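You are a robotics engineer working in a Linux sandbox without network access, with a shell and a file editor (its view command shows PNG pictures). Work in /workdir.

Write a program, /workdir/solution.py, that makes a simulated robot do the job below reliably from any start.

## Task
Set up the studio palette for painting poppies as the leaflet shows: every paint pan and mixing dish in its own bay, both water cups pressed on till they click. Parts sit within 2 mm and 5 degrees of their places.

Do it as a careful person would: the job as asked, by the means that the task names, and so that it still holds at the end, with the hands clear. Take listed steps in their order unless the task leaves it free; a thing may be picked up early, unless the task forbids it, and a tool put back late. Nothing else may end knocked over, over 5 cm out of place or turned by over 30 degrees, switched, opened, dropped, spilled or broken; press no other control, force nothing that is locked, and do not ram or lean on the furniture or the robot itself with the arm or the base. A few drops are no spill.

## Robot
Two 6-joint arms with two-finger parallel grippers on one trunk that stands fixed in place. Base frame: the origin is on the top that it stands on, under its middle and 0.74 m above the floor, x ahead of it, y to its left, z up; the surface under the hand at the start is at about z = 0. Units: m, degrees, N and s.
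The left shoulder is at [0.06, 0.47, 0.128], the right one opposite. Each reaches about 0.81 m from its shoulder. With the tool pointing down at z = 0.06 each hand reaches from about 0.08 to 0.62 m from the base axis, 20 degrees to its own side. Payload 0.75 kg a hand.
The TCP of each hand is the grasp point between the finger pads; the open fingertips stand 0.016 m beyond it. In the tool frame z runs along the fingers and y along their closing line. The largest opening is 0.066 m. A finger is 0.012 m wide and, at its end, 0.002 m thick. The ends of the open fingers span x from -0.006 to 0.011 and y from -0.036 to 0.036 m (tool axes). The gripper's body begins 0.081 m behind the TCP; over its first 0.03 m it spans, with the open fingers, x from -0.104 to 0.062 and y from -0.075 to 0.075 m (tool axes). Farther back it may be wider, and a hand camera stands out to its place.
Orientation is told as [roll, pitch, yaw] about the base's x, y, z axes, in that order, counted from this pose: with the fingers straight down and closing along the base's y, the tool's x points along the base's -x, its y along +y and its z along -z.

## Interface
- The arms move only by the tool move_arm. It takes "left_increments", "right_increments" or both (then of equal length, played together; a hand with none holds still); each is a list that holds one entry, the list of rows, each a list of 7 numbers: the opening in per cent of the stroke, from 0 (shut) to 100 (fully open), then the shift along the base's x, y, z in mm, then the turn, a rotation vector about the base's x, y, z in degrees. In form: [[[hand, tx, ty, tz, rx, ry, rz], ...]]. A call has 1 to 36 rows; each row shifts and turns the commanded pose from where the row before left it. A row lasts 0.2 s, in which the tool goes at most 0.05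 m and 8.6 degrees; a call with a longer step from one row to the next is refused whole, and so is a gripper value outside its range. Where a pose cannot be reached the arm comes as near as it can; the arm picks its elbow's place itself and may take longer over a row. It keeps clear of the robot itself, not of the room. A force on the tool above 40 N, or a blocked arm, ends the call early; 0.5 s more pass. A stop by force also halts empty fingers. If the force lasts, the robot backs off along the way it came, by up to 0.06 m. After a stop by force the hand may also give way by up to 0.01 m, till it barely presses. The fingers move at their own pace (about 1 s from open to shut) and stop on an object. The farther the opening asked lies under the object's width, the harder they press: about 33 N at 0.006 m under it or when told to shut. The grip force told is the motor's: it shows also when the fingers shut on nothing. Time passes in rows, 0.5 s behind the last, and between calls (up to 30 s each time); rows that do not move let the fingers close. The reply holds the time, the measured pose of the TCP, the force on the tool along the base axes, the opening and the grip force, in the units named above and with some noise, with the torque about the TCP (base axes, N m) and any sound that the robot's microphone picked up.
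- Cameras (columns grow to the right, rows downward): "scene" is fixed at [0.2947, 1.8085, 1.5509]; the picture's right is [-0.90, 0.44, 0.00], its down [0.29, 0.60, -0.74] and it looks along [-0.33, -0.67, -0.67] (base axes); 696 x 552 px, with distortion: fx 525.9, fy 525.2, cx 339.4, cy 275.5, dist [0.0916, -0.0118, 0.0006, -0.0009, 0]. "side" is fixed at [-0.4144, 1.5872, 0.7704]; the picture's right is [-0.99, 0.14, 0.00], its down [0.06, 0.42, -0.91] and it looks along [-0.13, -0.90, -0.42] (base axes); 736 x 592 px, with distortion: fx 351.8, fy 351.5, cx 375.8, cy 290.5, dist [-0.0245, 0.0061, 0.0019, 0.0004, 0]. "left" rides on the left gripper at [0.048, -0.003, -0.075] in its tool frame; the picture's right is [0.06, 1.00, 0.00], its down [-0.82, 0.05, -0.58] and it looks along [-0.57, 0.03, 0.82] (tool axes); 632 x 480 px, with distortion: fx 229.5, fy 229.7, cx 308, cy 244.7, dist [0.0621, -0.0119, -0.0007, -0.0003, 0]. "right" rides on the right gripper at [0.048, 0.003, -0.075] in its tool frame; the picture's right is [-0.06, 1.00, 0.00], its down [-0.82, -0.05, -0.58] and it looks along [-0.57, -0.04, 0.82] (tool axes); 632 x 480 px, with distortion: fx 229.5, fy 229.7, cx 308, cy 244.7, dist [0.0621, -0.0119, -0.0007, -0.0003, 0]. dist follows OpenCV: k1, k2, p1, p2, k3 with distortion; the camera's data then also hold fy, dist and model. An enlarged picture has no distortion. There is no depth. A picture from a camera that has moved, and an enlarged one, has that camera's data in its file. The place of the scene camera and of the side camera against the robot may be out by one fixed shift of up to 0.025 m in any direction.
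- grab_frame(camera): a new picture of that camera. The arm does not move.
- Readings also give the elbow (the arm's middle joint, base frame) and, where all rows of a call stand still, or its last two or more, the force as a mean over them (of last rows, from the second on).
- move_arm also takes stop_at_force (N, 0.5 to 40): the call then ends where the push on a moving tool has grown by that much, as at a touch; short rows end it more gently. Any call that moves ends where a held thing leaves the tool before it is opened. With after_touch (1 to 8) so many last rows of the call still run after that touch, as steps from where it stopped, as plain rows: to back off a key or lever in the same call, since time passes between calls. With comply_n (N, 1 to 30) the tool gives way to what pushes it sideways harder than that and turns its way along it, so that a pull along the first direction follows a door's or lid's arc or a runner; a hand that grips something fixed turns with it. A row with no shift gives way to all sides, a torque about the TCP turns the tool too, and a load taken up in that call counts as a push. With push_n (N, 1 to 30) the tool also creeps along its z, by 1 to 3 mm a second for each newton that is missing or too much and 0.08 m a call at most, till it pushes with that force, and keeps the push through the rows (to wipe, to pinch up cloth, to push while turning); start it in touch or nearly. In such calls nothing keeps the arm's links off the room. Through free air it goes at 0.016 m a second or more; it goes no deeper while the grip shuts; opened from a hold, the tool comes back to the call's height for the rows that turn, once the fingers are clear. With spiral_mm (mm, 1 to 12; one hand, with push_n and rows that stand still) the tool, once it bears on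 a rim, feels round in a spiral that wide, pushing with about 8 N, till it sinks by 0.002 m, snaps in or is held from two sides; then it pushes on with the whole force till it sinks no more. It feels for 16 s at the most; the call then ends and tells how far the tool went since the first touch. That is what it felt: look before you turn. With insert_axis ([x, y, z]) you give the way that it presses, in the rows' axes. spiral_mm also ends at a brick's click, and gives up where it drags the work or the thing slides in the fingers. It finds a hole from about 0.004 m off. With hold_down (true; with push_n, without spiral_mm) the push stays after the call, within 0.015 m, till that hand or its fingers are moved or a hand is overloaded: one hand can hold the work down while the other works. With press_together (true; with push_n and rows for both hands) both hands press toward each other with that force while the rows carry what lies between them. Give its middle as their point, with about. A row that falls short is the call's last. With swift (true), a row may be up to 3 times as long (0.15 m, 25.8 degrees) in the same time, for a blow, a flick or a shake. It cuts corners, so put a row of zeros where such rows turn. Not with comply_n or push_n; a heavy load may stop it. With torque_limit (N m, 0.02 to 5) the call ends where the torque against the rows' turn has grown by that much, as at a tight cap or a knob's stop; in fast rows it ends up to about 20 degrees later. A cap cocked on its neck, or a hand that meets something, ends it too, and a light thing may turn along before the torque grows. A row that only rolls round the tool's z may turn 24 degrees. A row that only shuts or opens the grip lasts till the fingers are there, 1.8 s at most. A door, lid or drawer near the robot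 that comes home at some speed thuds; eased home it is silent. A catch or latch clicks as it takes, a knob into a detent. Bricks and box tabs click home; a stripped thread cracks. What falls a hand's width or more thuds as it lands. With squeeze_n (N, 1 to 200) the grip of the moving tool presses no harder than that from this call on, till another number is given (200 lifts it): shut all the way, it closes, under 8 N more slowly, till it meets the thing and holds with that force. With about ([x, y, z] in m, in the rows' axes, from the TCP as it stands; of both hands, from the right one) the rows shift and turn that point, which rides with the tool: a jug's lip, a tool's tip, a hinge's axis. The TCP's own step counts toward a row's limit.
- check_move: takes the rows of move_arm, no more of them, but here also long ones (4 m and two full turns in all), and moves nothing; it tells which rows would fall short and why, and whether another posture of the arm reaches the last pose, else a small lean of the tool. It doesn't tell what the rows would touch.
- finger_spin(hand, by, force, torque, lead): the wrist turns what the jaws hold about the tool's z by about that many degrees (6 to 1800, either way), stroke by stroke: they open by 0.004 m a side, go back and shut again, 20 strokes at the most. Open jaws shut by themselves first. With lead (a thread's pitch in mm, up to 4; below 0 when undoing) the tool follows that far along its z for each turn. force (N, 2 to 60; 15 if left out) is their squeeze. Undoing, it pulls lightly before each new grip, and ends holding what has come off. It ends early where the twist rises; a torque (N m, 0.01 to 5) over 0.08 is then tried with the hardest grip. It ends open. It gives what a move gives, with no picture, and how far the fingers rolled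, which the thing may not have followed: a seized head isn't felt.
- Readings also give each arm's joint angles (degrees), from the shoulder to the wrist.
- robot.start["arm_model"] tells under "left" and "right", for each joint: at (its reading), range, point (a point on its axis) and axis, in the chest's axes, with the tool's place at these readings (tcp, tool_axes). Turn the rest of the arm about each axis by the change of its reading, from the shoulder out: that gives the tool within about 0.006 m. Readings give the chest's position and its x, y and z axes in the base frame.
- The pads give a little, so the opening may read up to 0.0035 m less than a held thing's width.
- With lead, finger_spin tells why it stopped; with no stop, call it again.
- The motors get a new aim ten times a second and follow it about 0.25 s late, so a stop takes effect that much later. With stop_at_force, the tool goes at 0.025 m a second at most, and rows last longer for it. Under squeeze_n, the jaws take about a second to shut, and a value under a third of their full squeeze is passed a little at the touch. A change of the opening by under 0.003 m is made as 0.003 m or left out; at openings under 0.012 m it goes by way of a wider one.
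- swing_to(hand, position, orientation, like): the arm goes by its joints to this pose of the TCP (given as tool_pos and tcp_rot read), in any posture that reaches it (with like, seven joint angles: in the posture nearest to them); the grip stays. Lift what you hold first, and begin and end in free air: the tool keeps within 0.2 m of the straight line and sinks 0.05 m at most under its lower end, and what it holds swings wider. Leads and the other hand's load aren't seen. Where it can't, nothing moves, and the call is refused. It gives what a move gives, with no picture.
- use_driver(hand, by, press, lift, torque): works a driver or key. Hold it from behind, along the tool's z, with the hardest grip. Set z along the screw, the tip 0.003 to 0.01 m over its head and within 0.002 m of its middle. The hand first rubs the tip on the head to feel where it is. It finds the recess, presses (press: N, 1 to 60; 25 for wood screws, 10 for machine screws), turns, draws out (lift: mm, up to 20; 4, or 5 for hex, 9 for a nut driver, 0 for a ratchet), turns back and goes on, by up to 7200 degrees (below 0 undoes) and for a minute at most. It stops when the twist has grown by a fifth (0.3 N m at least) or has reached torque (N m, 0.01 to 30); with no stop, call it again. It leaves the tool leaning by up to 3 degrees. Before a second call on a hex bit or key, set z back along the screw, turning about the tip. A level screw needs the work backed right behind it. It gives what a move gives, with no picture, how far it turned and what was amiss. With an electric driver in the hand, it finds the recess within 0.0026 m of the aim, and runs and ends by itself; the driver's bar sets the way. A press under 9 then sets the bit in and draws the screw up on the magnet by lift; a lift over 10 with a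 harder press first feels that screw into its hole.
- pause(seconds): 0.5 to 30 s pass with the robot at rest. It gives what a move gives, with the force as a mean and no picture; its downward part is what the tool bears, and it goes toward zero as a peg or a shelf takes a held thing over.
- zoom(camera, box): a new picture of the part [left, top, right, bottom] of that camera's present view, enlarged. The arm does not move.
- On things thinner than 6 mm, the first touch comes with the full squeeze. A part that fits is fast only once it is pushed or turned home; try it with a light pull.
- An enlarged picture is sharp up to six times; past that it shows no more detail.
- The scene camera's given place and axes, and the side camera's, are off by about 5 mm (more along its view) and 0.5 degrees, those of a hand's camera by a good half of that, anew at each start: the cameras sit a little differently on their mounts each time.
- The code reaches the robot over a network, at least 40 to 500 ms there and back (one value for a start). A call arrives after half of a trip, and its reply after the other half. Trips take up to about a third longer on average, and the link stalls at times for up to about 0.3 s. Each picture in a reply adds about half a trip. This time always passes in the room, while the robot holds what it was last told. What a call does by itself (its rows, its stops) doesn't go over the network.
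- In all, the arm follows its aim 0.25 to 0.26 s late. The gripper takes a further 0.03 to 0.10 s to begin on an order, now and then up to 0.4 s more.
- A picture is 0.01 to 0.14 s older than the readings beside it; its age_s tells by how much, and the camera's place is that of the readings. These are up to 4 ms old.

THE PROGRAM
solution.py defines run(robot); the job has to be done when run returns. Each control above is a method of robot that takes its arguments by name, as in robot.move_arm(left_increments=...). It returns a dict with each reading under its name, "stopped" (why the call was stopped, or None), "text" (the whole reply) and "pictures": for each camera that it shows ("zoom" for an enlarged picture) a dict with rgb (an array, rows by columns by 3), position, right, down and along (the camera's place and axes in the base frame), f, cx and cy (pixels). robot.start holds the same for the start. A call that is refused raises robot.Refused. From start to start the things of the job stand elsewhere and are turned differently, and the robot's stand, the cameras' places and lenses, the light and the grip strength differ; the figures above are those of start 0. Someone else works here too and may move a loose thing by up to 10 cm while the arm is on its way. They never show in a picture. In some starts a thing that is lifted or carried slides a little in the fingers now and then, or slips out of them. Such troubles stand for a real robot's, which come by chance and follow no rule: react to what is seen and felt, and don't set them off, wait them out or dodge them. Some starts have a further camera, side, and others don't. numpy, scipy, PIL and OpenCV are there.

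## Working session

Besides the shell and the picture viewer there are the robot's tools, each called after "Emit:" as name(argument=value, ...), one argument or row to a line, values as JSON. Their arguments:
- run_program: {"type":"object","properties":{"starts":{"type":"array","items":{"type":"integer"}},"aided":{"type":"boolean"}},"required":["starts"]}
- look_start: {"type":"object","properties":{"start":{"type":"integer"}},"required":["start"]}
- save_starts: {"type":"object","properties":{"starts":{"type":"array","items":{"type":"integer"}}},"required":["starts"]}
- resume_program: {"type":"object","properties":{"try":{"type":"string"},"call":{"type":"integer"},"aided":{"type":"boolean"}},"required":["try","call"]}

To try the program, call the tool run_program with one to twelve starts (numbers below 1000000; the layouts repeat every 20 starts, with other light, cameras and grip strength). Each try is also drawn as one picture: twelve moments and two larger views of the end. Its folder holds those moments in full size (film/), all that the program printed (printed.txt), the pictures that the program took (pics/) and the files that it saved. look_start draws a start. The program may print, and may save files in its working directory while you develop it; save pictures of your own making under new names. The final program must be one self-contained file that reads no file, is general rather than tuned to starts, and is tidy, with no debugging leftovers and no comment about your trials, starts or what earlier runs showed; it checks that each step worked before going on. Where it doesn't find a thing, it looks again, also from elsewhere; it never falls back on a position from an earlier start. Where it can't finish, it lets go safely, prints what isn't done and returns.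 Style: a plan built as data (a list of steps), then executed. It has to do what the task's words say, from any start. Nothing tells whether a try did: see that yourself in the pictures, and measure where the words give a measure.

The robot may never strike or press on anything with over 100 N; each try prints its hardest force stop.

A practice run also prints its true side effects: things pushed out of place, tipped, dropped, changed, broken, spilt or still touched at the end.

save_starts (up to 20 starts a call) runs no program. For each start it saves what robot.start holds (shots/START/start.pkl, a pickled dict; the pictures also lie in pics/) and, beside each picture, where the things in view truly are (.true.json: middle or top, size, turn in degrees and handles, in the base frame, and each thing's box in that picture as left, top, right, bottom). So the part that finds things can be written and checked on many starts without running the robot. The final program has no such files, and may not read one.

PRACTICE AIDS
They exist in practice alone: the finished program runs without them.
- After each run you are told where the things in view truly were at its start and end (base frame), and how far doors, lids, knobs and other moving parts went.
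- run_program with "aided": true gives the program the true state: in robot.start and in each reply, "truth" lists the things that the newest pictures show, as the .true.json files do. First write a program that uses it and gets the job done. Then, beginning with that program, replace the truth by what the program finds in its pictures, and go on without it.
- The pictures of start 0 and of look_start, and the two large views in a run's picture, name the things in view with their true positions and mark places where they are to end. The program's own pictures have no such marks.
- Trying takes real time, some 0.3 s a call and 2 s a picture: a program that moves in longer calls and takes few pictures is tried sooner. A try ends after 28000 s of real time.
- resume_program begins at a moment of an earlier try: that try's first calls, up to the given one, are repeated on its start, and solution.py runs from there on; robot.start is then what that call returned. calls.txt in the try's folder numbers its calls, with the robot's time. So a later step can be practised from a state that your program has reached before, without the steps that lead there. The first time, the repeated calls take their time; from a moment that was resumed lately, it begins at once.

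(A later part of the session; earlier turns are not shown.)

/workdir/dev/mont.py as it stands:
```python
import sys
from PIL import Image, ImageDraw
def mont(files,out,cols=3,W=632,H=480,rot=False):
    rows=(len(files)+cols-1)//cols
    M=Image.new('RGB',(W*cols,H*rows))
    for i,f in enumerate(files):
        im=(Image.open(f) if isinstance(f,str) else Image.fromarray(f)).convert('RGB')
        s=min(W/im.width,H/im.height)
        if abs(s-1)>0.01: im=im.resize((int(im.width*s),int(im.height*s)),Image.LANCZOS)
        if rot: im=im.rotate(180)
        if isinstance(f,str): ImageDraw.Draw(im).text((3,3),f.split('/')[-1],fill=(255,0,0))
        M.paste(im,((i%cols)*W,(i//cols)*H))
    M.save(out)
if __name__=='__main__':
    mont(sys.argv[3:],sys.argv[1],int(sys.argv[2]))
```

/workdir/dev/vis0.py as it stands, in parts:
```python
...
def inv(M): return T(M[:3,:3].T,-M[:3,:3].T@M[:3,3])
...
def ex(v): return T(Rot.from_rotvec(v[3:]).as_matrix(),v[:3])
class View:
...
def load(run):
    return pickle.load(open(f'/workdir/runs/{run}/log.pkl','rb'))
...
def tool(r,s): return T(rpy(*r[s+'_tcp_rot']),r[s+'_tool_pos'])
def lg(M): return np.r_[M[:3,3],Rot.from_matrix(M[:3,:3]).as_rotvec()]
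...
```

View /workdir/v/a.png

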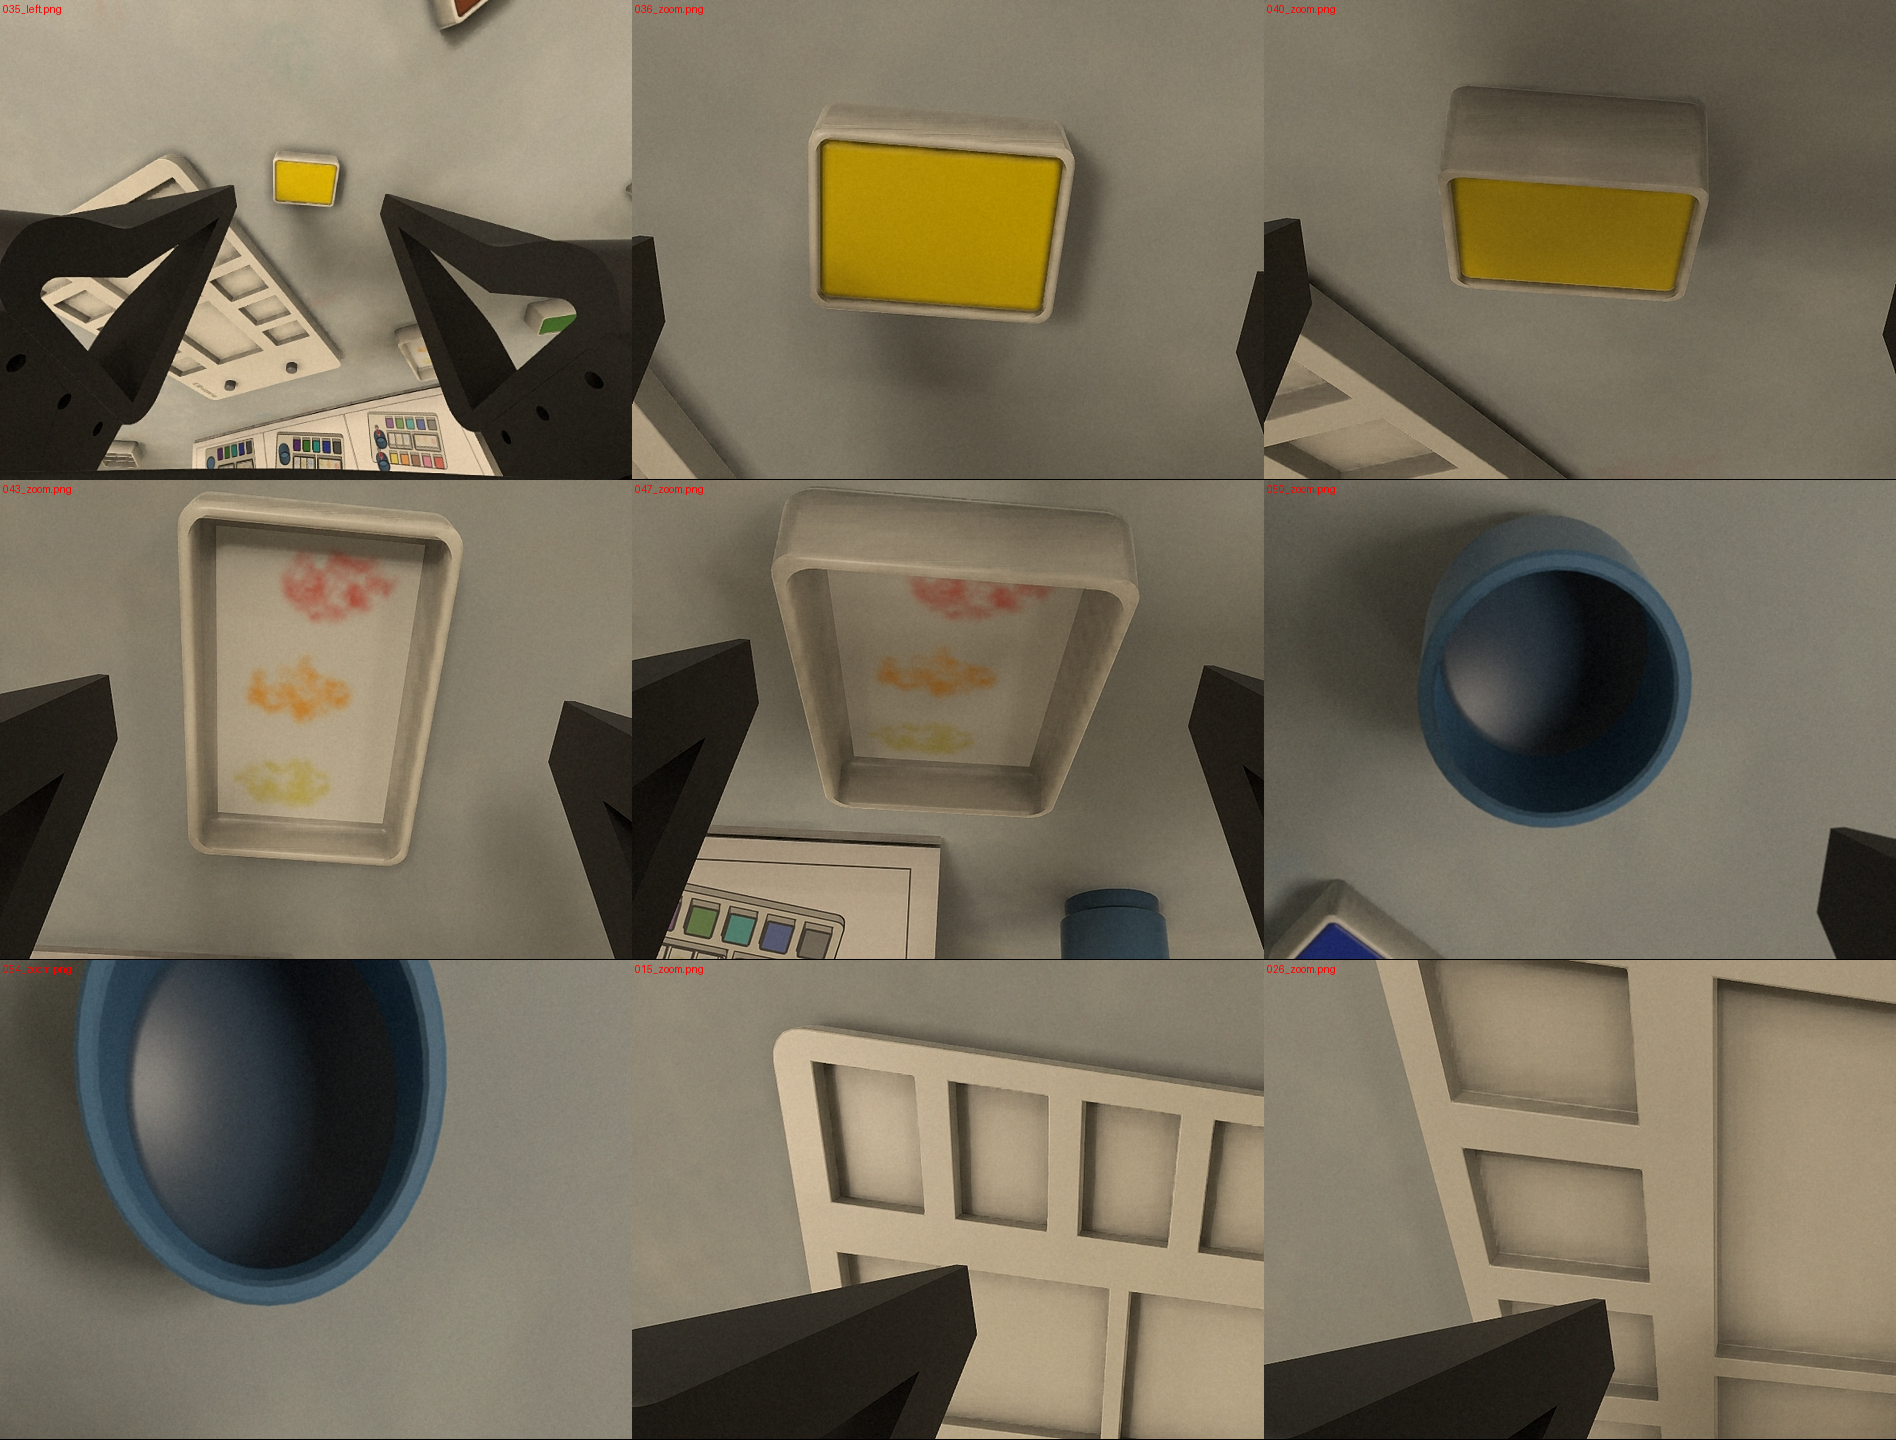

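```bash
cd /workdir; python3 - <<'E'
import sys; sys.path.insert(0,'dev')
from mont import mont
mont([f'shots/{s}/pics/000_right.png' for s in range(20)],'v/a.png',5,W=395,H=300)
E
```

```text
(no output)
```

View /workdir/v/a.png

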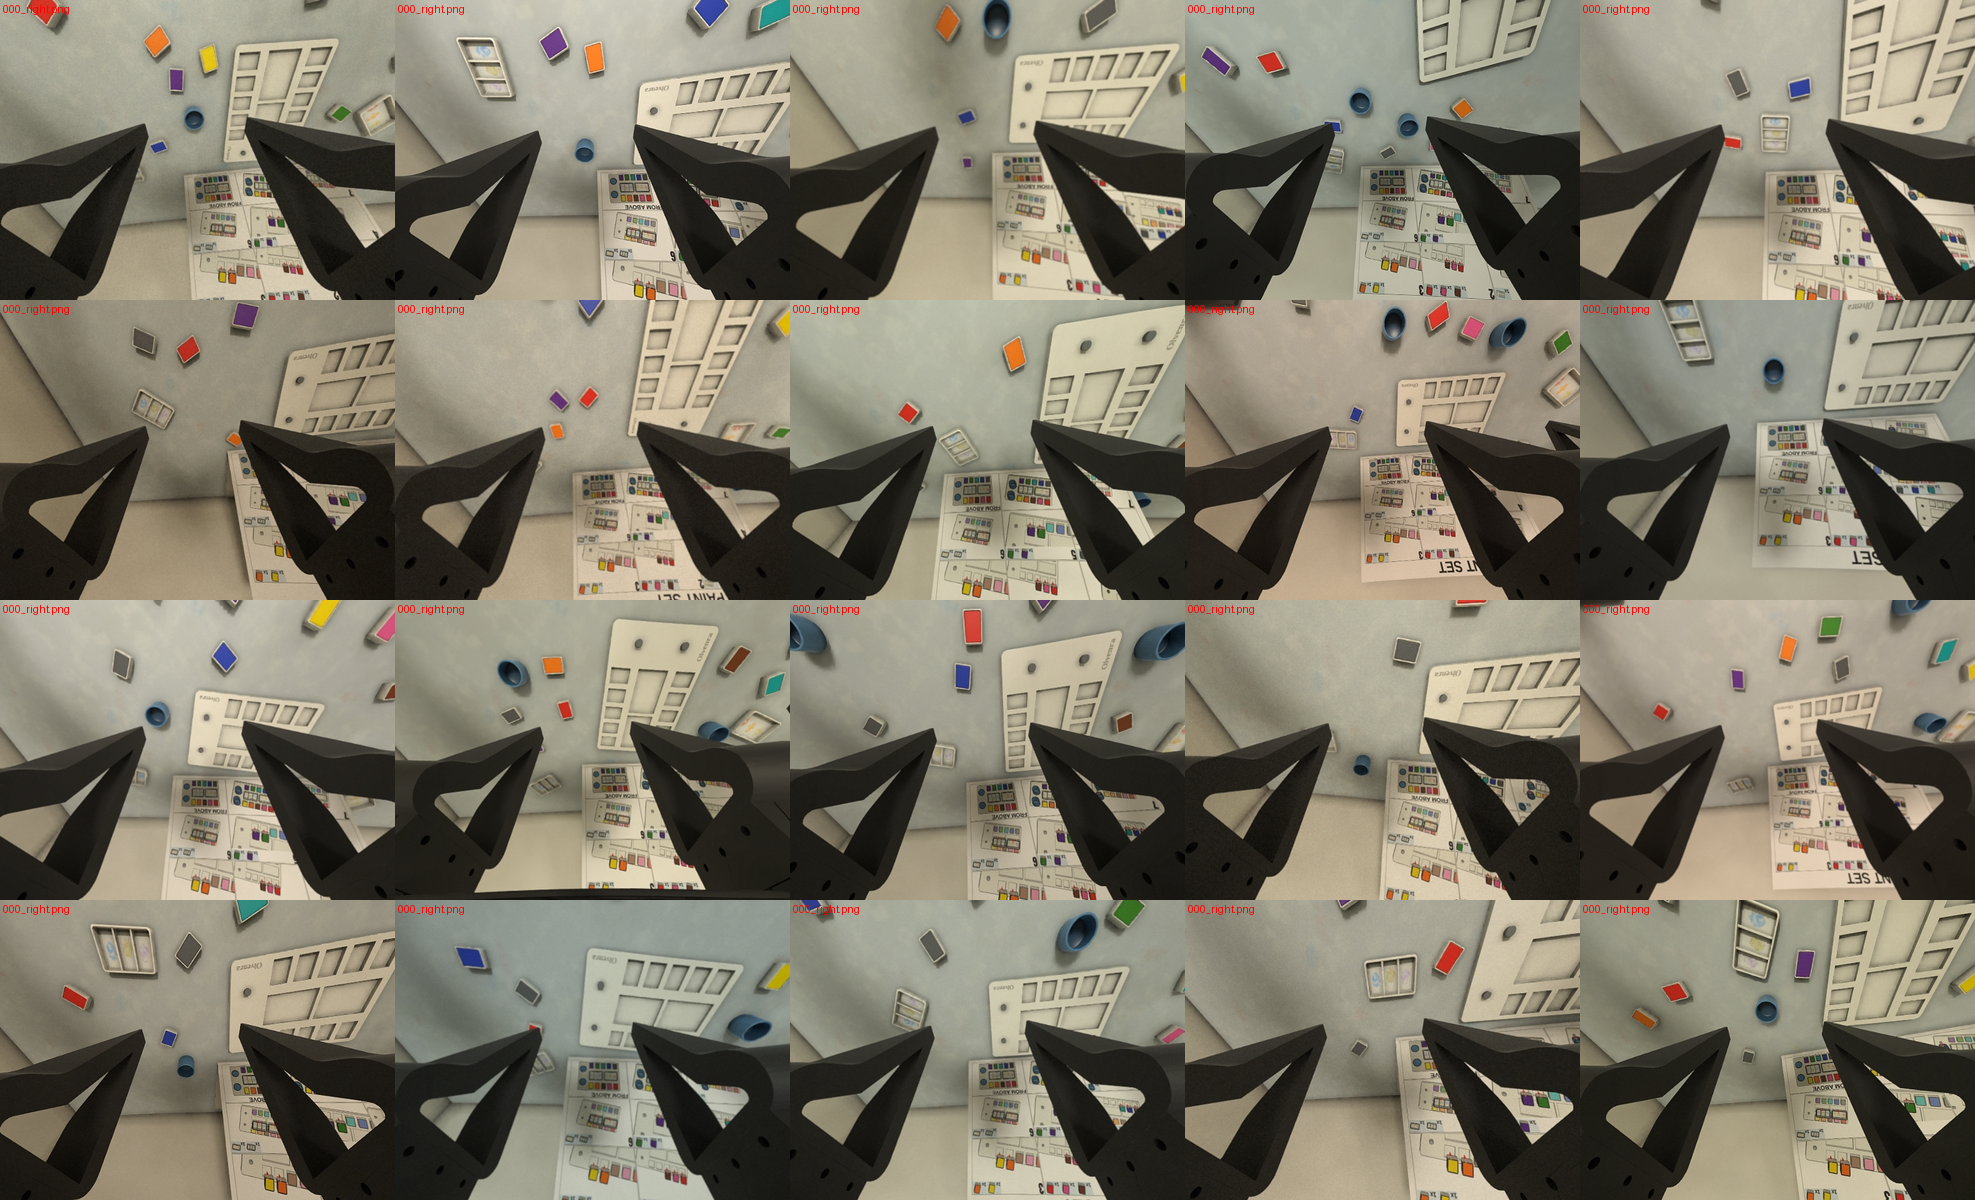

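```bash
cd /workdir; head -c 900 runs/007_start8/calls.txt; echo; cat runs/004_start6/pics/036_zoom.json; echo; python3 - <<'E'
import sys; sys.path.insert(0,'dev')
from vis0 import *
np.set_printoptions(suppress=True,linewidth=250,precision=2)
L=[e for e in load('007_start8') if e.get('tag') and e['tag'][0]=='after']
for e in L[::3]:
    M=tool(e['r'],'left'); print(e['tag'],(M[:3,3]-e['cp'])*1000,Rot.from_matrix(M[:3,:3]@e['cR'].T).as_rotvec(degrees=True))
print(L[-1]['r']['text'])
for s in range(20):
    st=pickle.load(open(f'shots/{s}/start.pkl','rb')); print(s,[round(st['pictures'][k]['f']) for k in('left','right')],st['left_tool_pos'],st['right_tool_pos'],st['chest position'],st['pictures']['left']['rgb'].shape)
print(st['arm_model']['left'])
E
```

```text
1 2.0 s move_arm
2 5.8 s move_arm
3 7.6 s move_arm
4 9.2 s pause
5 10.0 s move_arm
6 11.4 s move_arm
7 13.2 s move_arm
8 14.8 s pause
9 15.7 s move_arm
10 17.1 s move_arm
11 18.9 s move_arm
12 20.5 s pause
13 21.3 s move_arm
14 22.7 s move_arm
15 24.5 s move_arm
16 26.1 s pause
17 26.9 s move_arm
18 28.3 s move_arm
19 30.1 s move_arm
20 31.7 s pause
21 32.5 s move_arm
22 33.9 s move_arm
23 35.7 s move_arm
24 37.3 s pause
25 38.1 s move_arm
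26 39.6 s move_arm
27 41.4 s move_arm
28 43.0 s pause
29 43.8 s move_arm
30 45.2 s move_arm
31 47.0 s move_arm
32 48.6 s pause
33 49.4 s move_arm
34 50.8 s move_arm
35 52.6 s move_arm
36 54.2 s pause
37 55.0 s move_arm
38 56.5 s move_arm
39 58.3 s move_arm
40 59.9 s pause
41 60.7 s move_arm
42 62.1 s move_arm
43 65.3 s move_arm
44 66.9 s pause
45 67.7 s move_arm
46 69.1 s move_arm
47 72.3 s move_arm
48 74.0 s pause
49 74.8 s move_arm
50 76.2 s move_arm
{"position": [0.1962, 0.196, 0.1372], "right": [0.5095, 0.8604, -0.0113], "down": [0.7038, -0.4091, 0.5809], "along": [0.4952, -0.3039, -0.8139], "f": 924.5, "cx": 317.0, "cy": 474.4, "age_s": 0.048}
('after', 0) [-3.33  2.2   0.42] [-0.03  1.53 -0.21]
('after', 0) [-2.54  2.26  0.45] [ 0.02  1.52 -0.17]
('after', 0) [-2.74  2.66  0.29] [ 0.05  1.71 -0.27]
('after', 0) [-2.57  3.    0.4 ] [ 0.06  1.62 -0.24]
('after', 1) [-3.28  2.28  0.36] [-0.12  1.62 -0.32]
('after', 1) [-2.97  2.69  0.27] [-0.03  1.38 -0.56]
('after', 1) [-2.81  1.7  -0.16] [-0.27  1.81 -0.27]
('after', 2) [-0.45  2.51 -8.31] [ 0.33  1.84 -0.43]
('after', 2) [-1.24  3.12 -8.46] [ 0.64  2.05 -0.57]
('after', 2) [-1.11  3.31 -7.44] [ 0.34  1.95 -0.52]
('after', 3) [-2.29  3.   -6.28] [ 0.31  1.86 -0.67]
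('after', 3) [-0.93  3.19 -6.1 ] [ 0.18  1.65 -0.45]
('after', 3) [-0.32  3.7  -6.85] [ 0.24  1.41 -0.34]
('after', 3) [ 0.06  2.92 -6.3 ] [-0.21  1.36 -0.43]
('after', 4) [-1.68  3.32 -8.58] [ 0.23  1.79 -0.46]
('after', 4) [-1.17  4.05 -9.61] [ 0.3   1.56 -0.64]
('after', 4) [-1.14  3.99 -9.57] [ 0.21  1.61 -0.72]
('after', 5) [-3.26  3.44 -2.52] [-0.27  1.13 -0.66]
('after', 5) [-3.71  3.18 -2.56] [-0.49  0.95 -0.56]
('after', 5) [-4.03  3.69 -2.48] [-0.34  1.05 -0.62]
('after', 6) [-2.45  3.97 -2.32] [-0.26  0.97 -0.54]
('after', 6) [-3.4   4.2  -2.22] [-0.33  1.05 -0.42]
('after', 6) [-4.14  4.24 -1.97] [-0.42  1.02 -0.61]
('after', 6) [-4.7   3.32 -1.4 ] [-0.29  0.87 -0.28]
('after', 7) [-4.57  3.28 -2.57] [-0.44  0.98 -0.75]
('after', 7) [-4.14  4.53 -2.69] [-0.41  0.84 -0.9 ]
('after', 7) [-5.34  4.05 -3.37] [-0.67  1.03 -0.7 ]
t: 587.8
left_tool_pos: [0.3922, 0.0325, 0.1041]
left_tcp_rot: [-1.1, -20.2, -90.3]
left_force: [-5.9, 5.0, 0.6]
left_mean force: [-5.67, 5.59, 0.03]
left_wrist_torque: [-0.04, 0.1, 0.03]
left_gripper_width: 0.0659
left_grasp_force: 0.0
left_joint angles: [47.6, 31.1, 0.0, 71.0, 15.9, 64.5, -48.2]
left_elbow: [0.199, 0.318, 0.3541]
right_tool_pos: [0.2781, -0.3009, 0.2213]
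right_tcp_rot: [0.1, 0.0, 0.1]
right_force: [0.2, -1.2, 0.0]
right_mean force: [0.09, -0.35, -0.09]
right_wrist_torque: [0.01, 0.01, 0.0]
right_gripper_width: 0.0659
right_grasp_force: 0.2
right_joint angles: [37.7, -15.7, 0.0, 108.0, 0.1, 87.7, 37.6]
right_elbow: [0.041, -0.485, 0.4329]
left joints allow a turn about the tool's z of: [120.0, -220.0]
chest position: [0.0001, -0.0002, 0.128]
chest axes: [[1.0, 0.0, 0.0], [0.0, 1.0, 0.0], [0.0, 0.0, 1.0]]
0 [230, 230] [0.3323, 0.1169, 0.2112] [0.3174, -0.1548, 0.2407] [-0.0001, 0.0002, 0.1278] (480, 632, 3)
1 [230, 230] [0.3507, 0.0362, 0.2092] [0.3508, -0.2252, 0.2111] [-0.0, 0.0002, 0.1282] (480, 632, 3)
2 [230, 230] [0.396, 0.4696, 0.2447] [0.3611, -0.4135, 0.2493] [-0.0, -0.0002, 0.128] (480, 632, 3)
3 [230, 230] [0.334, 0.1119, 0.2109] [0.317, -0.154, 0.2367] [0.0, 0.0001, 0.128] (480, 632, 3)
4 [230, 230] [0.3345, 0.1101, 0.2114] [0.3531, -0.2212, 0.2122] [0.0, 0.0, 0.1279] (480, 632, 3)
5 [230, 230] [0.3498, 0.0438, 0.2094] [0.3826, -0.2919, 0.2587] [0.0, 0.0, 0.1279] (480, 632, 3)
6 [230, 230] [0.3287, 0.1265, 0.2116] [0.3051, -0.1772, 0.2567] [0.0001, 0.0001, 0.1281] (480, 632, 3)
7 [230, 230] [0.3576, 0.2145, 0.2117] [0.3332, -0.1142, 0.2113] [0.0001, -0.0, 0.128] (480, 632, 3)
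8 [230, 230] [0.3426, 0.0821, 0.2097] [0.2943, -0.1965, 0.3073] [0.0001, -0.0002, 0.128] (480, 632, 3)
9 [230, 230] [0.3452, 0.0719, 0.2093] [0.3374, -0.2457, 0.2732] [0.0003, 0.0001, 0.1279] (480, 632, 3)
10 [230, 230] [0.3269, 0.1306, 0.21] [0.3175, -0.1535, 0.2329] [0.0, -0.0, 0.1279] (480, 632, 3)
11 [230, 230] [0.3382, 0.099, 0.2108] [0.331, -0.1228, 0.2486] [0.0, 0.0001, 0.1281] (480, 632, 3)
12 [230, 230] [0.3329, 0.1141, 0.2113] [0.3292, -0.1253, 0.2112] [-0.0001, -0.0, 0.1282] (480, 632, 3)
13 [230, 230] [0.3434, 0.0782, 0.2389] [0.355, -0.2181, 0.2107] [0.0001, 0.0001, 0.1281] (480, 632, 3)
14 [230, 230] [0.2841, 0.0471, 0.2639] [0.294, -0.1962, 0.2868] [0.0, -0.0, 0.128] (480, 632, 3)
15 [230, 230] [0.3234, 0.1396, 0.2103] [0.3598, -0.2105, 0.2106] [0.0, 0.0, 0.1281] (480, 632, 3)
16 [230, 230] [0.3257, 0.1344, 0.2104] [0.3776, -0.1765, 0.2105] [0.0001, 0.0001, 0.1278] (480, 632, 3)
17 [230, 230] [0.3427, 0.0811, 0.2109] [0.354, -0.2209, 0.2385] [-0.0, -0.0001, 0.1279] (480, 632, 3)
18 [230, 230] [0.288, 0.0113, 0.2092] [0.4226, -0.2918, 0.2106] [-0.0, -0.0, 0.128] (480, 632, 3)
19 [230, 230] [0.3647, 0.2026, 0.2117] [0.3791, -0.1716, 0.2112] [0.0, -0.0001, 0.1279] (480, 632, 3)
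{'at': [41.3, 9.55, 0.0, 80.96, -0.02, 90.43, 41.02], 'range': [[-175.0, 175.0], [-104.0, 70.0], [0.0, 0.0], [2.0, 178.0], [-175.0, 175.0], [-105.0, 126.0], [-175.0, 175.0]], 'point': [[0.06, 0.47, -0.048], [0.06, 0.47, 0.0], [0.06, 0.47, 0.0], [0.1415, 0.3984, 0.286], [0.2918, 0.2664, 0.2842], [0.3669, 0.2004, 0.2834], [0.3656, 0.2016, 0.1786]], 'axis': [[0.0, 0.0, -1.0], [0.66, 0.7513, 0.0], [0.0, 0.0, 0.0], [0.66, 0.7513, 0.0], [-0.7513, 0.6599, 0.0088], [0.66, 0.7513, 0.0004], [0.012, -0.011, 0.9999]], 'slides': [False, False, False, False, False, False, False], 'tcp': [0.3646, 0.2026, 0.0836], 'tool_axes': [[-0.9999, 0.004, 0.0112], [0.0041, 0.9999, 0.011], [-0.0112, 0.011, -0.9999]]}
```

```bash
cd /workdir; cat > dev/p1_geom.py <<'E'
import itertools
import math

import cv2
import numpy as np
from scipy import ndimage
from scipy.optimize import least_squares
from scipy.spatial.transform import Rotation

MM = 0.001
DEG = math.pi / 180


# ---------------------------------------------------------------- poses and kinematics

def frame(turn=np.eye(3), place=(0, 0, 0)):
    pose = np.eye(4)
    pose[:3, :3], pose[:3, 3] = turn, place
    return pose


def shift(x=0.0, y=0.0, z=0.0):
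    return frame(place=(x, y, z))


def rx(angle):
    c, s = math.cos(angle), math.sin(angle)
    return np.array([[1, 0, 0], [0, c, -s], [0, s, c]])


def ry(angle):
    c, s = math.cos(angle), math.sin(angle)
    return np.array([[c, 0, s], [0, 1, 0], [-s, 0, c]])


def rz(angle):
    c, s = math.cos(angle), math.sin(angle)
    return np.array([[c, -s, 0], [s, c, 0], [0, 0, 1]])


def level(x, y, yaw, z=0.0):
    return frame(rz(yaw), (x, y, z))


def inverse(pose):
    return frame(pose[:3, :3].T, -pose[:3, :3].T @ pose[:3, 3])


def apply(pose, points):
    return np.asarray(points) @ pose[:3, :3].T + pose[:3, 3]


def from_vector(vector):
    return frame(Rotation.from_rotvec(vector[3:]).as_matrix(), vector[:3])


def to_vector(pose):
    return np.r_[pose[:3, 3], Rotation.from_matrix(pose[:3, :3]).as_rotvec()]


def yaw_of(pose):
    return math.atan2(pose[1, 0], pose[0, 0])


def lean_of(pose):
    return math.acos(min(1.0, pose[2, 2]))


def wrap(angle, period=2 * math.pi):
    return (angle + period / 2) % period - period / 2


def apart(a, b):
    """Distance of two poses across the table."""
    return math.hypot(a[0, 3] - b[0, 3], a[1, 3] - b[1, 3])


def between(a, b, step, turn):
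    """Poses along the straight way from a (left out) to b."""
    way = b[:3, 3] - a[:3, 3]
    spin = Rotation.from_matrix(b[:3, :3] @ a[:3, :3].T).as_rotvec()
    count = max(1, math.ceil(np.linalg.norm(way) / step), math.ceil(np.linalg.norm(spin) / turn))
    return [frame(Rotation.from_rotvec(spin * k / count).as_matrix() @ a[:3, :3], a[:3, 3] + way * k / count)
            for k in range(1, count + 1)]


DOWN = np.diag([-1.0, 1.0, -1.0])


def facing(yaw, tilt=0.0, roll=0.0):
    """Tool axes with the camera looking along yaw, and the fingertips swung that way by tilt."""
    return rz(yaw) @ ry(-tilt) @ rx(roll) @ DOWN


SHOULDER = {"left": np.array([0.06, 0.47, 0.128]), "right": np.array([0.06, -0.47, 0.128])}
UPPER_ARM, FOREARM, WRIST_TO_TCP = np.array([0.05955, 0.0, 0.3]), 0.3, 0.1997


def skeleton(side, q):
    """Elbow, wrist and tool pose at the joint angles q."""
    upper = rz(q[0]) @ ry(q[1])
    elbow = SHOULDER[side] + upper @ UPPER_ARM
    fore = upper @ ry(q[2])
    wrist = elbow + FOREARM * fore[:, 2]
    hand = fore @ rz(q[3]) @ ry(q[4]) @ rz(q[5])
    return elbow, wrist, frame(hand, wrist + WRIST_TO_TCP * hand[:, 2])


def tool_at(side, q):
    return skeleton(side, q)[2]


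def joints_for(side, pose):
    """Joint angles, elbow up, for a tool pose; the arm is taken as stretched where the pose is too far."""
    wrist = pose[:3, 3] - WRIST_TO_TCP * pose[:3, 2] - SHOULDER[side]
    out = math.hypot(wrist[0], wrist[1])
    upper, span = math.hypot(UPPER_ARM[0], UPPER_ARM[2]), math.hypot(out, wrist[2])
    line, kink = math.atan2(out, wrist[2]), math.atan2(UPPER_ARM[0], UPPER_ARM[2])
    first = line - math.acos(min(1.0, (upper ** 2 + span ** 2 - FOREARM ** 2) / (2 * upper * span)))
    second = line + math.acos(max(-1.0, min(1.0, (FOREARM ** 2 + span ** 2 - upper ** 2) / (2 * FOREARM * span))))
    waist = math.atan2(wrist[1], wrist[0])
    hand = (rz(waist) @ ry(second)).T @ pose[:3, :3]
    return np.array([waist, first - kink, second - first + kink, math.atan2(hand[1, 2], hand[0, 2]),
                     math.acos(max(-1.0, min(1.0, hand[2, 2]))), math.atan2(hand[2, 1], -hand[2, 0])])

E
python3 - <<'E'
import sys; sys.path.insert(0,'dev')
from vis0 import *
np.set_printoptions(suppress=True,linewidth=250,precision=4)
for side in('left','right'):
  V=[]
  for s in range(20):
    st=pickle.load(open(f'shots/{s}/start.pkl','rb')); C=inv(tool(st,side))@View(st['pictures'][side]).pose; V.append(lg(C))
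  print(np.mean(V,0),np.std(V,0)); print(ex(np.mean(V,0)))
print({k:v for k,v in st['pictures']['left'].items() if k!='rgb'})
E
```

```text
[ 0.0477 -0.0028 -0.0763 -0.4903 -0.4613  1.4603] [0.0004 0.0004 0.0002 0.001  0.0012 0.0012]
[[ 0.0593 -0.8168 -0.5739  0.0477]
 [ 0.9982  0.0482  0.0345 -0.0028]
 [-0.0005 -0.5749  0.8182 -0.0763]
 [ 0.      0.      0.      1.    ]]
[ 0.0475  0.0026 -0.0749 -0.4691 -0.4976  1.5749] [0.0008 0.0009 0.0001 0.0011 0.0012 0.0013]
[[-0.0601 -0.8168 -0.5738  0.0475]
 [ 0.9982 -0.0494 -0.0342  0.0026]
 [-0.0004 -0.5748  0.8183 -0.0749]
 [ 0.      0.      0.      1.    ]]
{'position': array([0.3176, 0.1991, 0.2884]), 'right': array([-0.0546,  0.9984,  0.0135]), 'down': array([0.8239, 0.0373, 0.5655]), 'along': array([ 0.5641,  0.0421, -0.8246]), 'f': 229.5, 'cx': 308.0, 'cy': 244.7, 'fy': 229.7, 'dist': array([ 0.0621, -0.0119, -0.0007, -0.0003,  0.    ]), 'model': 'radial', 'age_s': 0.091}
```

```bash
cd /workdir; cat > dev/p2_vision.py <<'E'

# ---------------------------------------------------------------- pictures

class View:
    """One picture of a hand camera, with the best estimate of where the camera was."""

    def __init__(self, picture):
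        self.rgb = picture["rgb"].astype(np.float32)
        self.height, self.width = self.rgb.shape[:2]
        self.focal = np.array([picture["f"], picture.get("fy", picture["f"])])
        self.centre = np.array([picture["cx"], picture["cy"]])
        self.dist = np.array(picture.get("dist", np.zeros(5)), float)
        u, _, v = np.linalg.svd(np.array([picture["right"], picture["down"], picture["along"]]).T)
        self.told = frame(u @ v, picture["position"])
        self.pose = self.told
        self.tool = self.joints = None
        self.light = np.log(self.rgb.mean(2) + 8)
        soft = cv2.GaussianBlur(self.rgb, (0, 0), 1.5)
        black = (soft.max(2) < 0.36 * np.percentile(soft.max(2), 90)) & (np.ptp(soft, axis=2) < 0.45 * soft.max(2))
        black = cv2.morphologyEx(black.astype(np.uint8), cv2.MORPH_OPEN, np.ones((5, 5), np.uint8))
        self.clear = cv2.dilate(black, np.ones((9, 9), np.uint8)) == 0

    def pixels(self, points):
        return self.project(apply(inverse(self.pose), points))

    def project(self, local):
        depth = np.maximum(local[..., 2], 1e-3)
        x, y = np.clip(local[..., 0] / depth, -2, 2), np.clip(local[..., 1] / depth, -2, 2)
        k1, k2, p1, p2 = self.dist[:4]
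        r2 = x * x + y * y
        bend = 1 + k1 * np.minimum(r2, 4) + k2 * np.minimum(r2, 4) ** 2
        bent = np.stack([x * bend + 2 * p1 * x * y + p2 * (r2 + 2 * x * x),
                         y * bend + p1 * (r2 + 2 * y * y) + 2 * p2 * x * y], -1)
        return np.where(local[..., 2:] > 1e-3, bent * self.focal + self.centre, -1e4)

    def shows(self, pixels, border=4):
        """Which of these pixels lie in the picture and are not hidden by the robot."""
        seen = ((pixels[..., 0] >= border) & (pixels[..., 0] < self.width - border - 1)
                & (pixels[..., 1] >= border) & (pixels[..., 1] < self.height - border - 1))
        seen[seen] = self.clear[pixels[seen][:, 1].astype(int), pixels[seen][:, 0].astype(int)]
        return seen

    def scale_at(self, point):
        """Pixels to the metre at that point."""
        return self.focal[0] / max(0.02, apply(inverse(self.pose), point)[2])

    def flatten(self, image, plane, half, step):
        """The image as seen from straight above the plane (rows along its y), and where it is valid."""
        xs, ys = (np.arange(-round(h / step), round(h / step) + 1) * step for h in half)
        grid = np.stack([*np.meshgrid(xs, ys), np.zeros((len(ys), len(xs)))], -1)
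        pixels = self.pixels(apply(plane, grid)).astype(np.float32)
        blur = 0.4 * step * self.scale_at(plane[:3, 3])
        if blur > 0.5:
            image = cv2.GaussianBlur(image, (0, 0), min(blur, 8))
        return sample(image, pixels), self.shows(pixels, 1)


def sample(image, pixels):
    pixels = pixels.astype(np.float32)
    return cv2.remap(image, pixels[..., 0], pixels[..., 1], cv2.INTER_LINEAR, borderMode=cv2.BORDER_REPLICATE)


class Outline:
    """Points on level edges of a thing, each with the direction in which the picture gets brighter."""

    def __init__(self, points, normals):
        self.points, self.normals = np.asarray(points, float), np.asarray(normals, float)

    def __add__(self, other):
        return Outline(np.vstack([self.points, other.points]), np.vstack([self.normals, other.normals]))

    def only(self, keep):
        return Outline(self.points[keep], self.normals[keep])


def rectangle(size, z, step, trim, centre=(0.0, 0.0), outward=1):
    points, normals = [], []
    for axis, sign in itertools.product((0, 1), (1, -1)):
        reach = size[1 - axis] / 2 - trim
        for along in np.linspace(-reach, reach, int(2 * reach / step) + 1):
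            point, normal = np.array([*centre, z]), np.zeros(3)
            point[axis] += sign * size[axis] / 2
            point[1 - axis] += along
            normal[axis] = sign * outward
            points.append(point)
            normals.append(normal)
    return Outline(points, normals)


def circle(radius, z, count, centre=(0.0, 0.0), outward=1):
    angles = np.arange(count) * 2 * math.pi / count
    normals = np.stack([np.cos(angles), np.sin(angles), np.zeros(count)], 1)
    return Outline(normals * radius + [*centre, z], normals * outward)


def edge_offsets(image, pixels, across, reach, width):
    """Along each direction, the offset and strength of the best rise (or, with a width, bright ridge)."""
    spare = 3 + 2 * width
    offsets = np.arange(-math.ceil(reach + spare), math.ceil(reach + spare) + 0.1, 0.5)
    lines = pixels[:, None] + offsets[None, :, None] * across[:, None]
    along = np.stack([-across[:, 1], across[:, 0]], 1)[:, None]
    profile = sum(sample(image, lines + k * along) for k in (-2, -1, 0, 1, 2)) / 5
    if width:
        sigma = max(2.0, width)
        response = -ndimage.gaussian_filter1d(profile, sigma, axis=1, order=2, truncate=5) * sigma ** 2
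    else:
        response = 2 * ndimage.gaussian_filter1d(profile, 1.8, axis=1, order=1)
    inside = np.abs(offsets) <= reach + 0.5
    response, offsets = response[:, inside], offsets[inside]
    best = np.argmax(response * np.exp(-0.5 * (offsets / reach) ** 2), 1).clip(1, len(offsets) - 2)
    before, peak, after = (response[np.arange(len(best)), best + k] for k in (-1, 0, 1))
    return offsets[best] + np.clip(0.25 * (before - after) / np.minimum(before - 2 * peak + after, -1e-9), -0.5, 0.5), peak


class Fit:
    """A pose found in a picture: how many outline points were in view and which share of them it met."""

    def __init__(self, pose, count=0, share=0.0):
        self.pose, self.count, self.share = pose, count, share


def track(view, image, outline, pose, slack, reaches, expected=None, ridge=0.0, faint=0.012):
    """Pull the outline onto the picture's edges; slack says how far each of the six coordinates may stray."""
    camera, expected = inverse(view.pose), pose if expected is None else expected
    scale, slack = view.scale_at(pose[:3, 3]), np.asarray(slack, float)
    nudges = [from_vector(1e-5 * axis) for axis in np.eye(6)]
    for reach in reaches:
        reach = max(1.5, reach * scale)
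        pixels, ahead, aside = (view.project(apply(camera @ pose, outline.points + extra))
                                for extra in (0, 1e-4 * outline.normals, 1e-4 * np.cross([0, 0, 1], outline.normals)))
        seen = view.shows(pixels)
        if seen.sum() < 12:
            return Fit(pose)
        pixels, ahead, aside = pixels[seen], ahead[seen] - pixels[seen], aside[seen] - pixels[seen]
        across = np.stack([aside[:, 1], -aside[:, 0]], 1) / (np.linalg.norm(aside, axis=1, keepdims=True) + 1e-12)
        across *= np.sign((across * ahead).sum(1))[:, None]
        offsets, strength = edge_offsets(image, pixels, across, reach, ridge * scale)
        edges, points = pixels + offsets[:, None] * across, outline.points[seen]
        noise = max(0.4, 0.12 * MM * scale, reach / 4)

        def misses(trial):
            return ((view.project(apply(camera @ trial, points)) - edges) * across).sum(1)

        for _ in range(3):
            miss = misses(pose)
            slope = np.stack([(misses(pose @ nudge) - miss) / 1e-5 for nudge in nudges], 1)
            weight = (strength > faint) / (noise ** 2 + miss ** 2) * min(1.0, 60 / len(miss))
            stray = to_vector(inverse(expected) @ pose)
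            pose = pose @ from_vector(-np.linalg.solve((slope.T * weight) @ slope + np.diag(slack ** -2),
                                                       (slope.T * weight) @ miss + stray / slack ** 2))
    met = (np.abs(misses(pose)) < max(0.8, 0.3 * MM * scale, 0.25 * ridge * scale)) & (strength > faint)
    return Fit(pose, len(met), met.mean())


def slopes(flat, valid, soft):
    """Directions of the edges in a flattened image; strong edges count no more than clear ones."""
    flat = cv2.GaussianBlur(flat, (0, 0), 0.8)
    slope = np.stack([cv2.Sobel(flat, cv2.CV_32F, 1, 0), cv2.Sobel(flat, cv2.CV_32F, 0, 1)], -1) / 8
    return slope / (np.linalg.norm(slope, axis=2, keepdims=True) + soft) * valid[..., None]


def search(view, image, outline, around, half, step, turns, keep):
    """The level poses within half of around, turned by one of turns, at which the outline meets most edges."""
    radius = np.linalg.norm(outline.points[:, :2], axis=1).max() + step
    cells, height = math.ceil(radius / step), outline.points[:, 2].mean()
    plane = around @ shift(z=height)
    field = slopes(*view.flatten(image, plane, [h + cells * step for h in half], step), 0.03).astype(np.float32)
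    scores = []
    for turn in turns:
        stamp = np.zeros((2 * cells + 1, 2 * cells + 1, 2), np.float32)
        spots = np.round(outline.points @ rz(turn).T / step).astype(int) + cells
        np.add.at(stamp, (spots[:, 1], spots[:, 0]), (outline.normals @ rz(turn).T)[:, :2])
        scores.append(cv2.matchTemplate(field, stamp, cv2.TM_CCORR))
    scores = np.array(scores)
    peaks = np.argwhere(scores == ndimage.maximum_filter(scores, (3, 5, 5)))
    peaks = peaks[np.argsort(-scores[tuple(peaks.T)])[:keep]]
    return [around @ level((column - scores.shape[2] // 2) * step, (row - scores.shape[1] // 2) * step, turns[k])
            for k, row, column in peaks]

E
cat > dev/p3_things.py <<'E'

# ---------------------------------------------------------------- the palette

PALETTE_SIZE, PALETTE_TOP, BAY_FLOOR = (0.246, 0.176), 0.014, 0.008
PAN_BAYS = [(-0.099 + 0.036 * k, y) for y in (0.062, -0.062) for k in range(5)]
DISH_BAYS = [(-0.0715, 0.0), (0.0175, 0.0)]
PEGS = [(0.095, 0.04), (0.095, -0.04)]
LOOSE = [0.05, 0.05, 0.05, 0.2, 0.2, 0.2]


def palette_outline(filled=()):
    outline = rectangle(PALETTE_SIZE, PALETTE_TOP, 3 * MM, 12 * MM, outward=-1)
    for bays, size in ((PAN_BAYS, (0.027, 0.037)), (DISH_BAYS, (0.083, 0.057))):
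        for bay in bays:
            if bay not in filled:
                outline += rectangle(size, PALETTE_TOP, 3 * MM, 1.5 * MM, bay)
    return outline


def find_palette(view, around, half, turns):
    """The palette as the camera sees it, without trusting the camera's pose."""
    outline = palette_outline()
    fits = [track(view, view.light, outline, guess, LOOSE, [6 * MM, 5 * MM, 4 * MM, 3 * MM, 2 * MM, MM])
            for guess in search(view, view.light, outline, around, half, 3 * MM, turns, 8)]
    return max(fits, key=lambda fit: fit.count * (fit.share - 0.5))

E
cat > dev/t1.py <<'E'
import sys,pickle,time,json
exec(open('dev/p1_geom.py').read()+open('dev/p2_vision.py').read()+open('dev/p3_things.py').read())
np.set_printoptions(suppress=True,linewidth=250,precision=3)
ALL=pickle.load(open('dev/layouts.pkl','rb'))
for s in range(20):
    st=pickle.load(open(f'shots/{s}/start.pkl','rb')); tr=ALL[s][0] if ALL[s][0]['name']=='studio palette' else [t for t in ALL[s] if t['name']=='studio palette'][0]
    for side in('left','right'):
        t=time.time(); v=View(st['pictures'][side]); f=find_palette(v,level(.35,0,0),(.25,.4),np.arange(0,360,5)*DEG)
        print(s,side,f.count,round(f.share,2),(f.pose[:3,3]-[*tr['centre'][:2],0])*1000//1,round(wrap(yaw_of(f.pose)-tr['yaw']*DEG)/DEG,1),round(lean_of(f.pose)/DEG,1),round(time.time()-t,1))
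E
python3 dev/t1.py
```

```text
0 left 739 1.0 [  2. -22.   4.] 1.2 4.7 0.7
0 right 692 1.0 [ 10. -19. -12.] 0.5 4.7 0.7
1 left 782 0.99 [4. 8. 0.] 1.1 1.5 0.6
1 right 518 0.98 [-1.  8.  5.] 0.6 1.7 0.6
2 left 670 0.19 [ 79. 615. -11.] 101.2 4.8 0.6
2 right 659 0.58 [-13. -11.   9.] 1.1 4.5 0.6
3 left 331 0.97 [ 7. -7. -1.] 2.0 0.7 0.6
3 right 338 1.0 [-10.   1.   2.] -0.0 2.2 0.6
4 left 621 0.99 [ -3. -12.   6.] 3.2 3.6 0.7
4 right 507 0.99 [-6. 13. 11.] 1.3 2.5 0.6
5 left 772 0.98 [  2. -18.   6.] -1.8 2.8 0.6
5 right 600 1.0 [-7.  6. -1.] 1.8 0.9 0.6
6 left 563 1.0 [-7. -3. -5.] -2.0 0.9 0.6
6 right 691 1.0 [  7. -17. -13.] -0.3 2.6 0.7
7 left 634 1.0 [-2. 11. -3.] 5.2 3.9 0.6
7 right 514 1.0 [-6.  7.  2.] 0.3 0.9 0.6
8 left 770 1.0 [  9.  16. -11.] -2.5 5.0 0.6
8 right 609 1.0 [ 17. -21. -11.] -0.8 3.7 0.6
9 left 714 1.0 [-5. -3.  4.] -0.3 1.3 0.6
9 right 644 0.99 [-14.  -1.  -1.] -0.8 3.0 0.6
10 left 581 1.0 [-21.   7.  -6.] -0.1 5.3 0.6
10 right 568 0.99 [7. 6. 8.] -2.7 2.5 0.6
11 left 707 1.0 [11. 18. -3.] 3.7 3.2 0.6
11 right 716 1.0 [ 14.  -7. -11.] -0.5 2.0 0.6
12 left 639 1.0 [-4. -3. -3.] -1.3 0.6 0.6
12 right 605 1.0 [10. -5. -5.] 1.6 3.0 0.6
13 left 740 0.99 [-14.   6.  -4.] -5.9 2.4 0.6
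13 right 350 0.72 [-7. 48. 12.] -5.0 7.1 0.6
14 left 683 1.0 [25.  6.  1.] -1.3 5.2 0.6
14 right 568 1.0 [-11.  -8.  -8.] 2.0 1.6 0.6
15 left 609 0.95 [-1.  7. -9.] -1.0 2.2 0.6
15 right 661 1.0 [ 1. -3.  0.] 0.4 0.3 0.6
16 left 463 0.99 [-2.  1. -2.] -1.6 1.1 0.6
16 right 627 0.99 [ 6. -7. -5.] -4.5 1.3 0.6
17 left 535 0.97 [-2. -1. -4.] -1.3 1.0 0.6
17 right 573 0.98 [-8. -1. -5.] 1.8 0.5 0.6
18 left 810 1.0 [ 3. 12. -1.] 0.1 1.7 0.6
18 right 335 1.0 [-27.   2.  10.] 2.9 2.6 0.6
19 left 554 0.98 [ 21. -12.   3.] 2.5 3.8 0.6
19 right 650 1.0 [-27.  -1.   2.] 4.3 3.8 0.6
```

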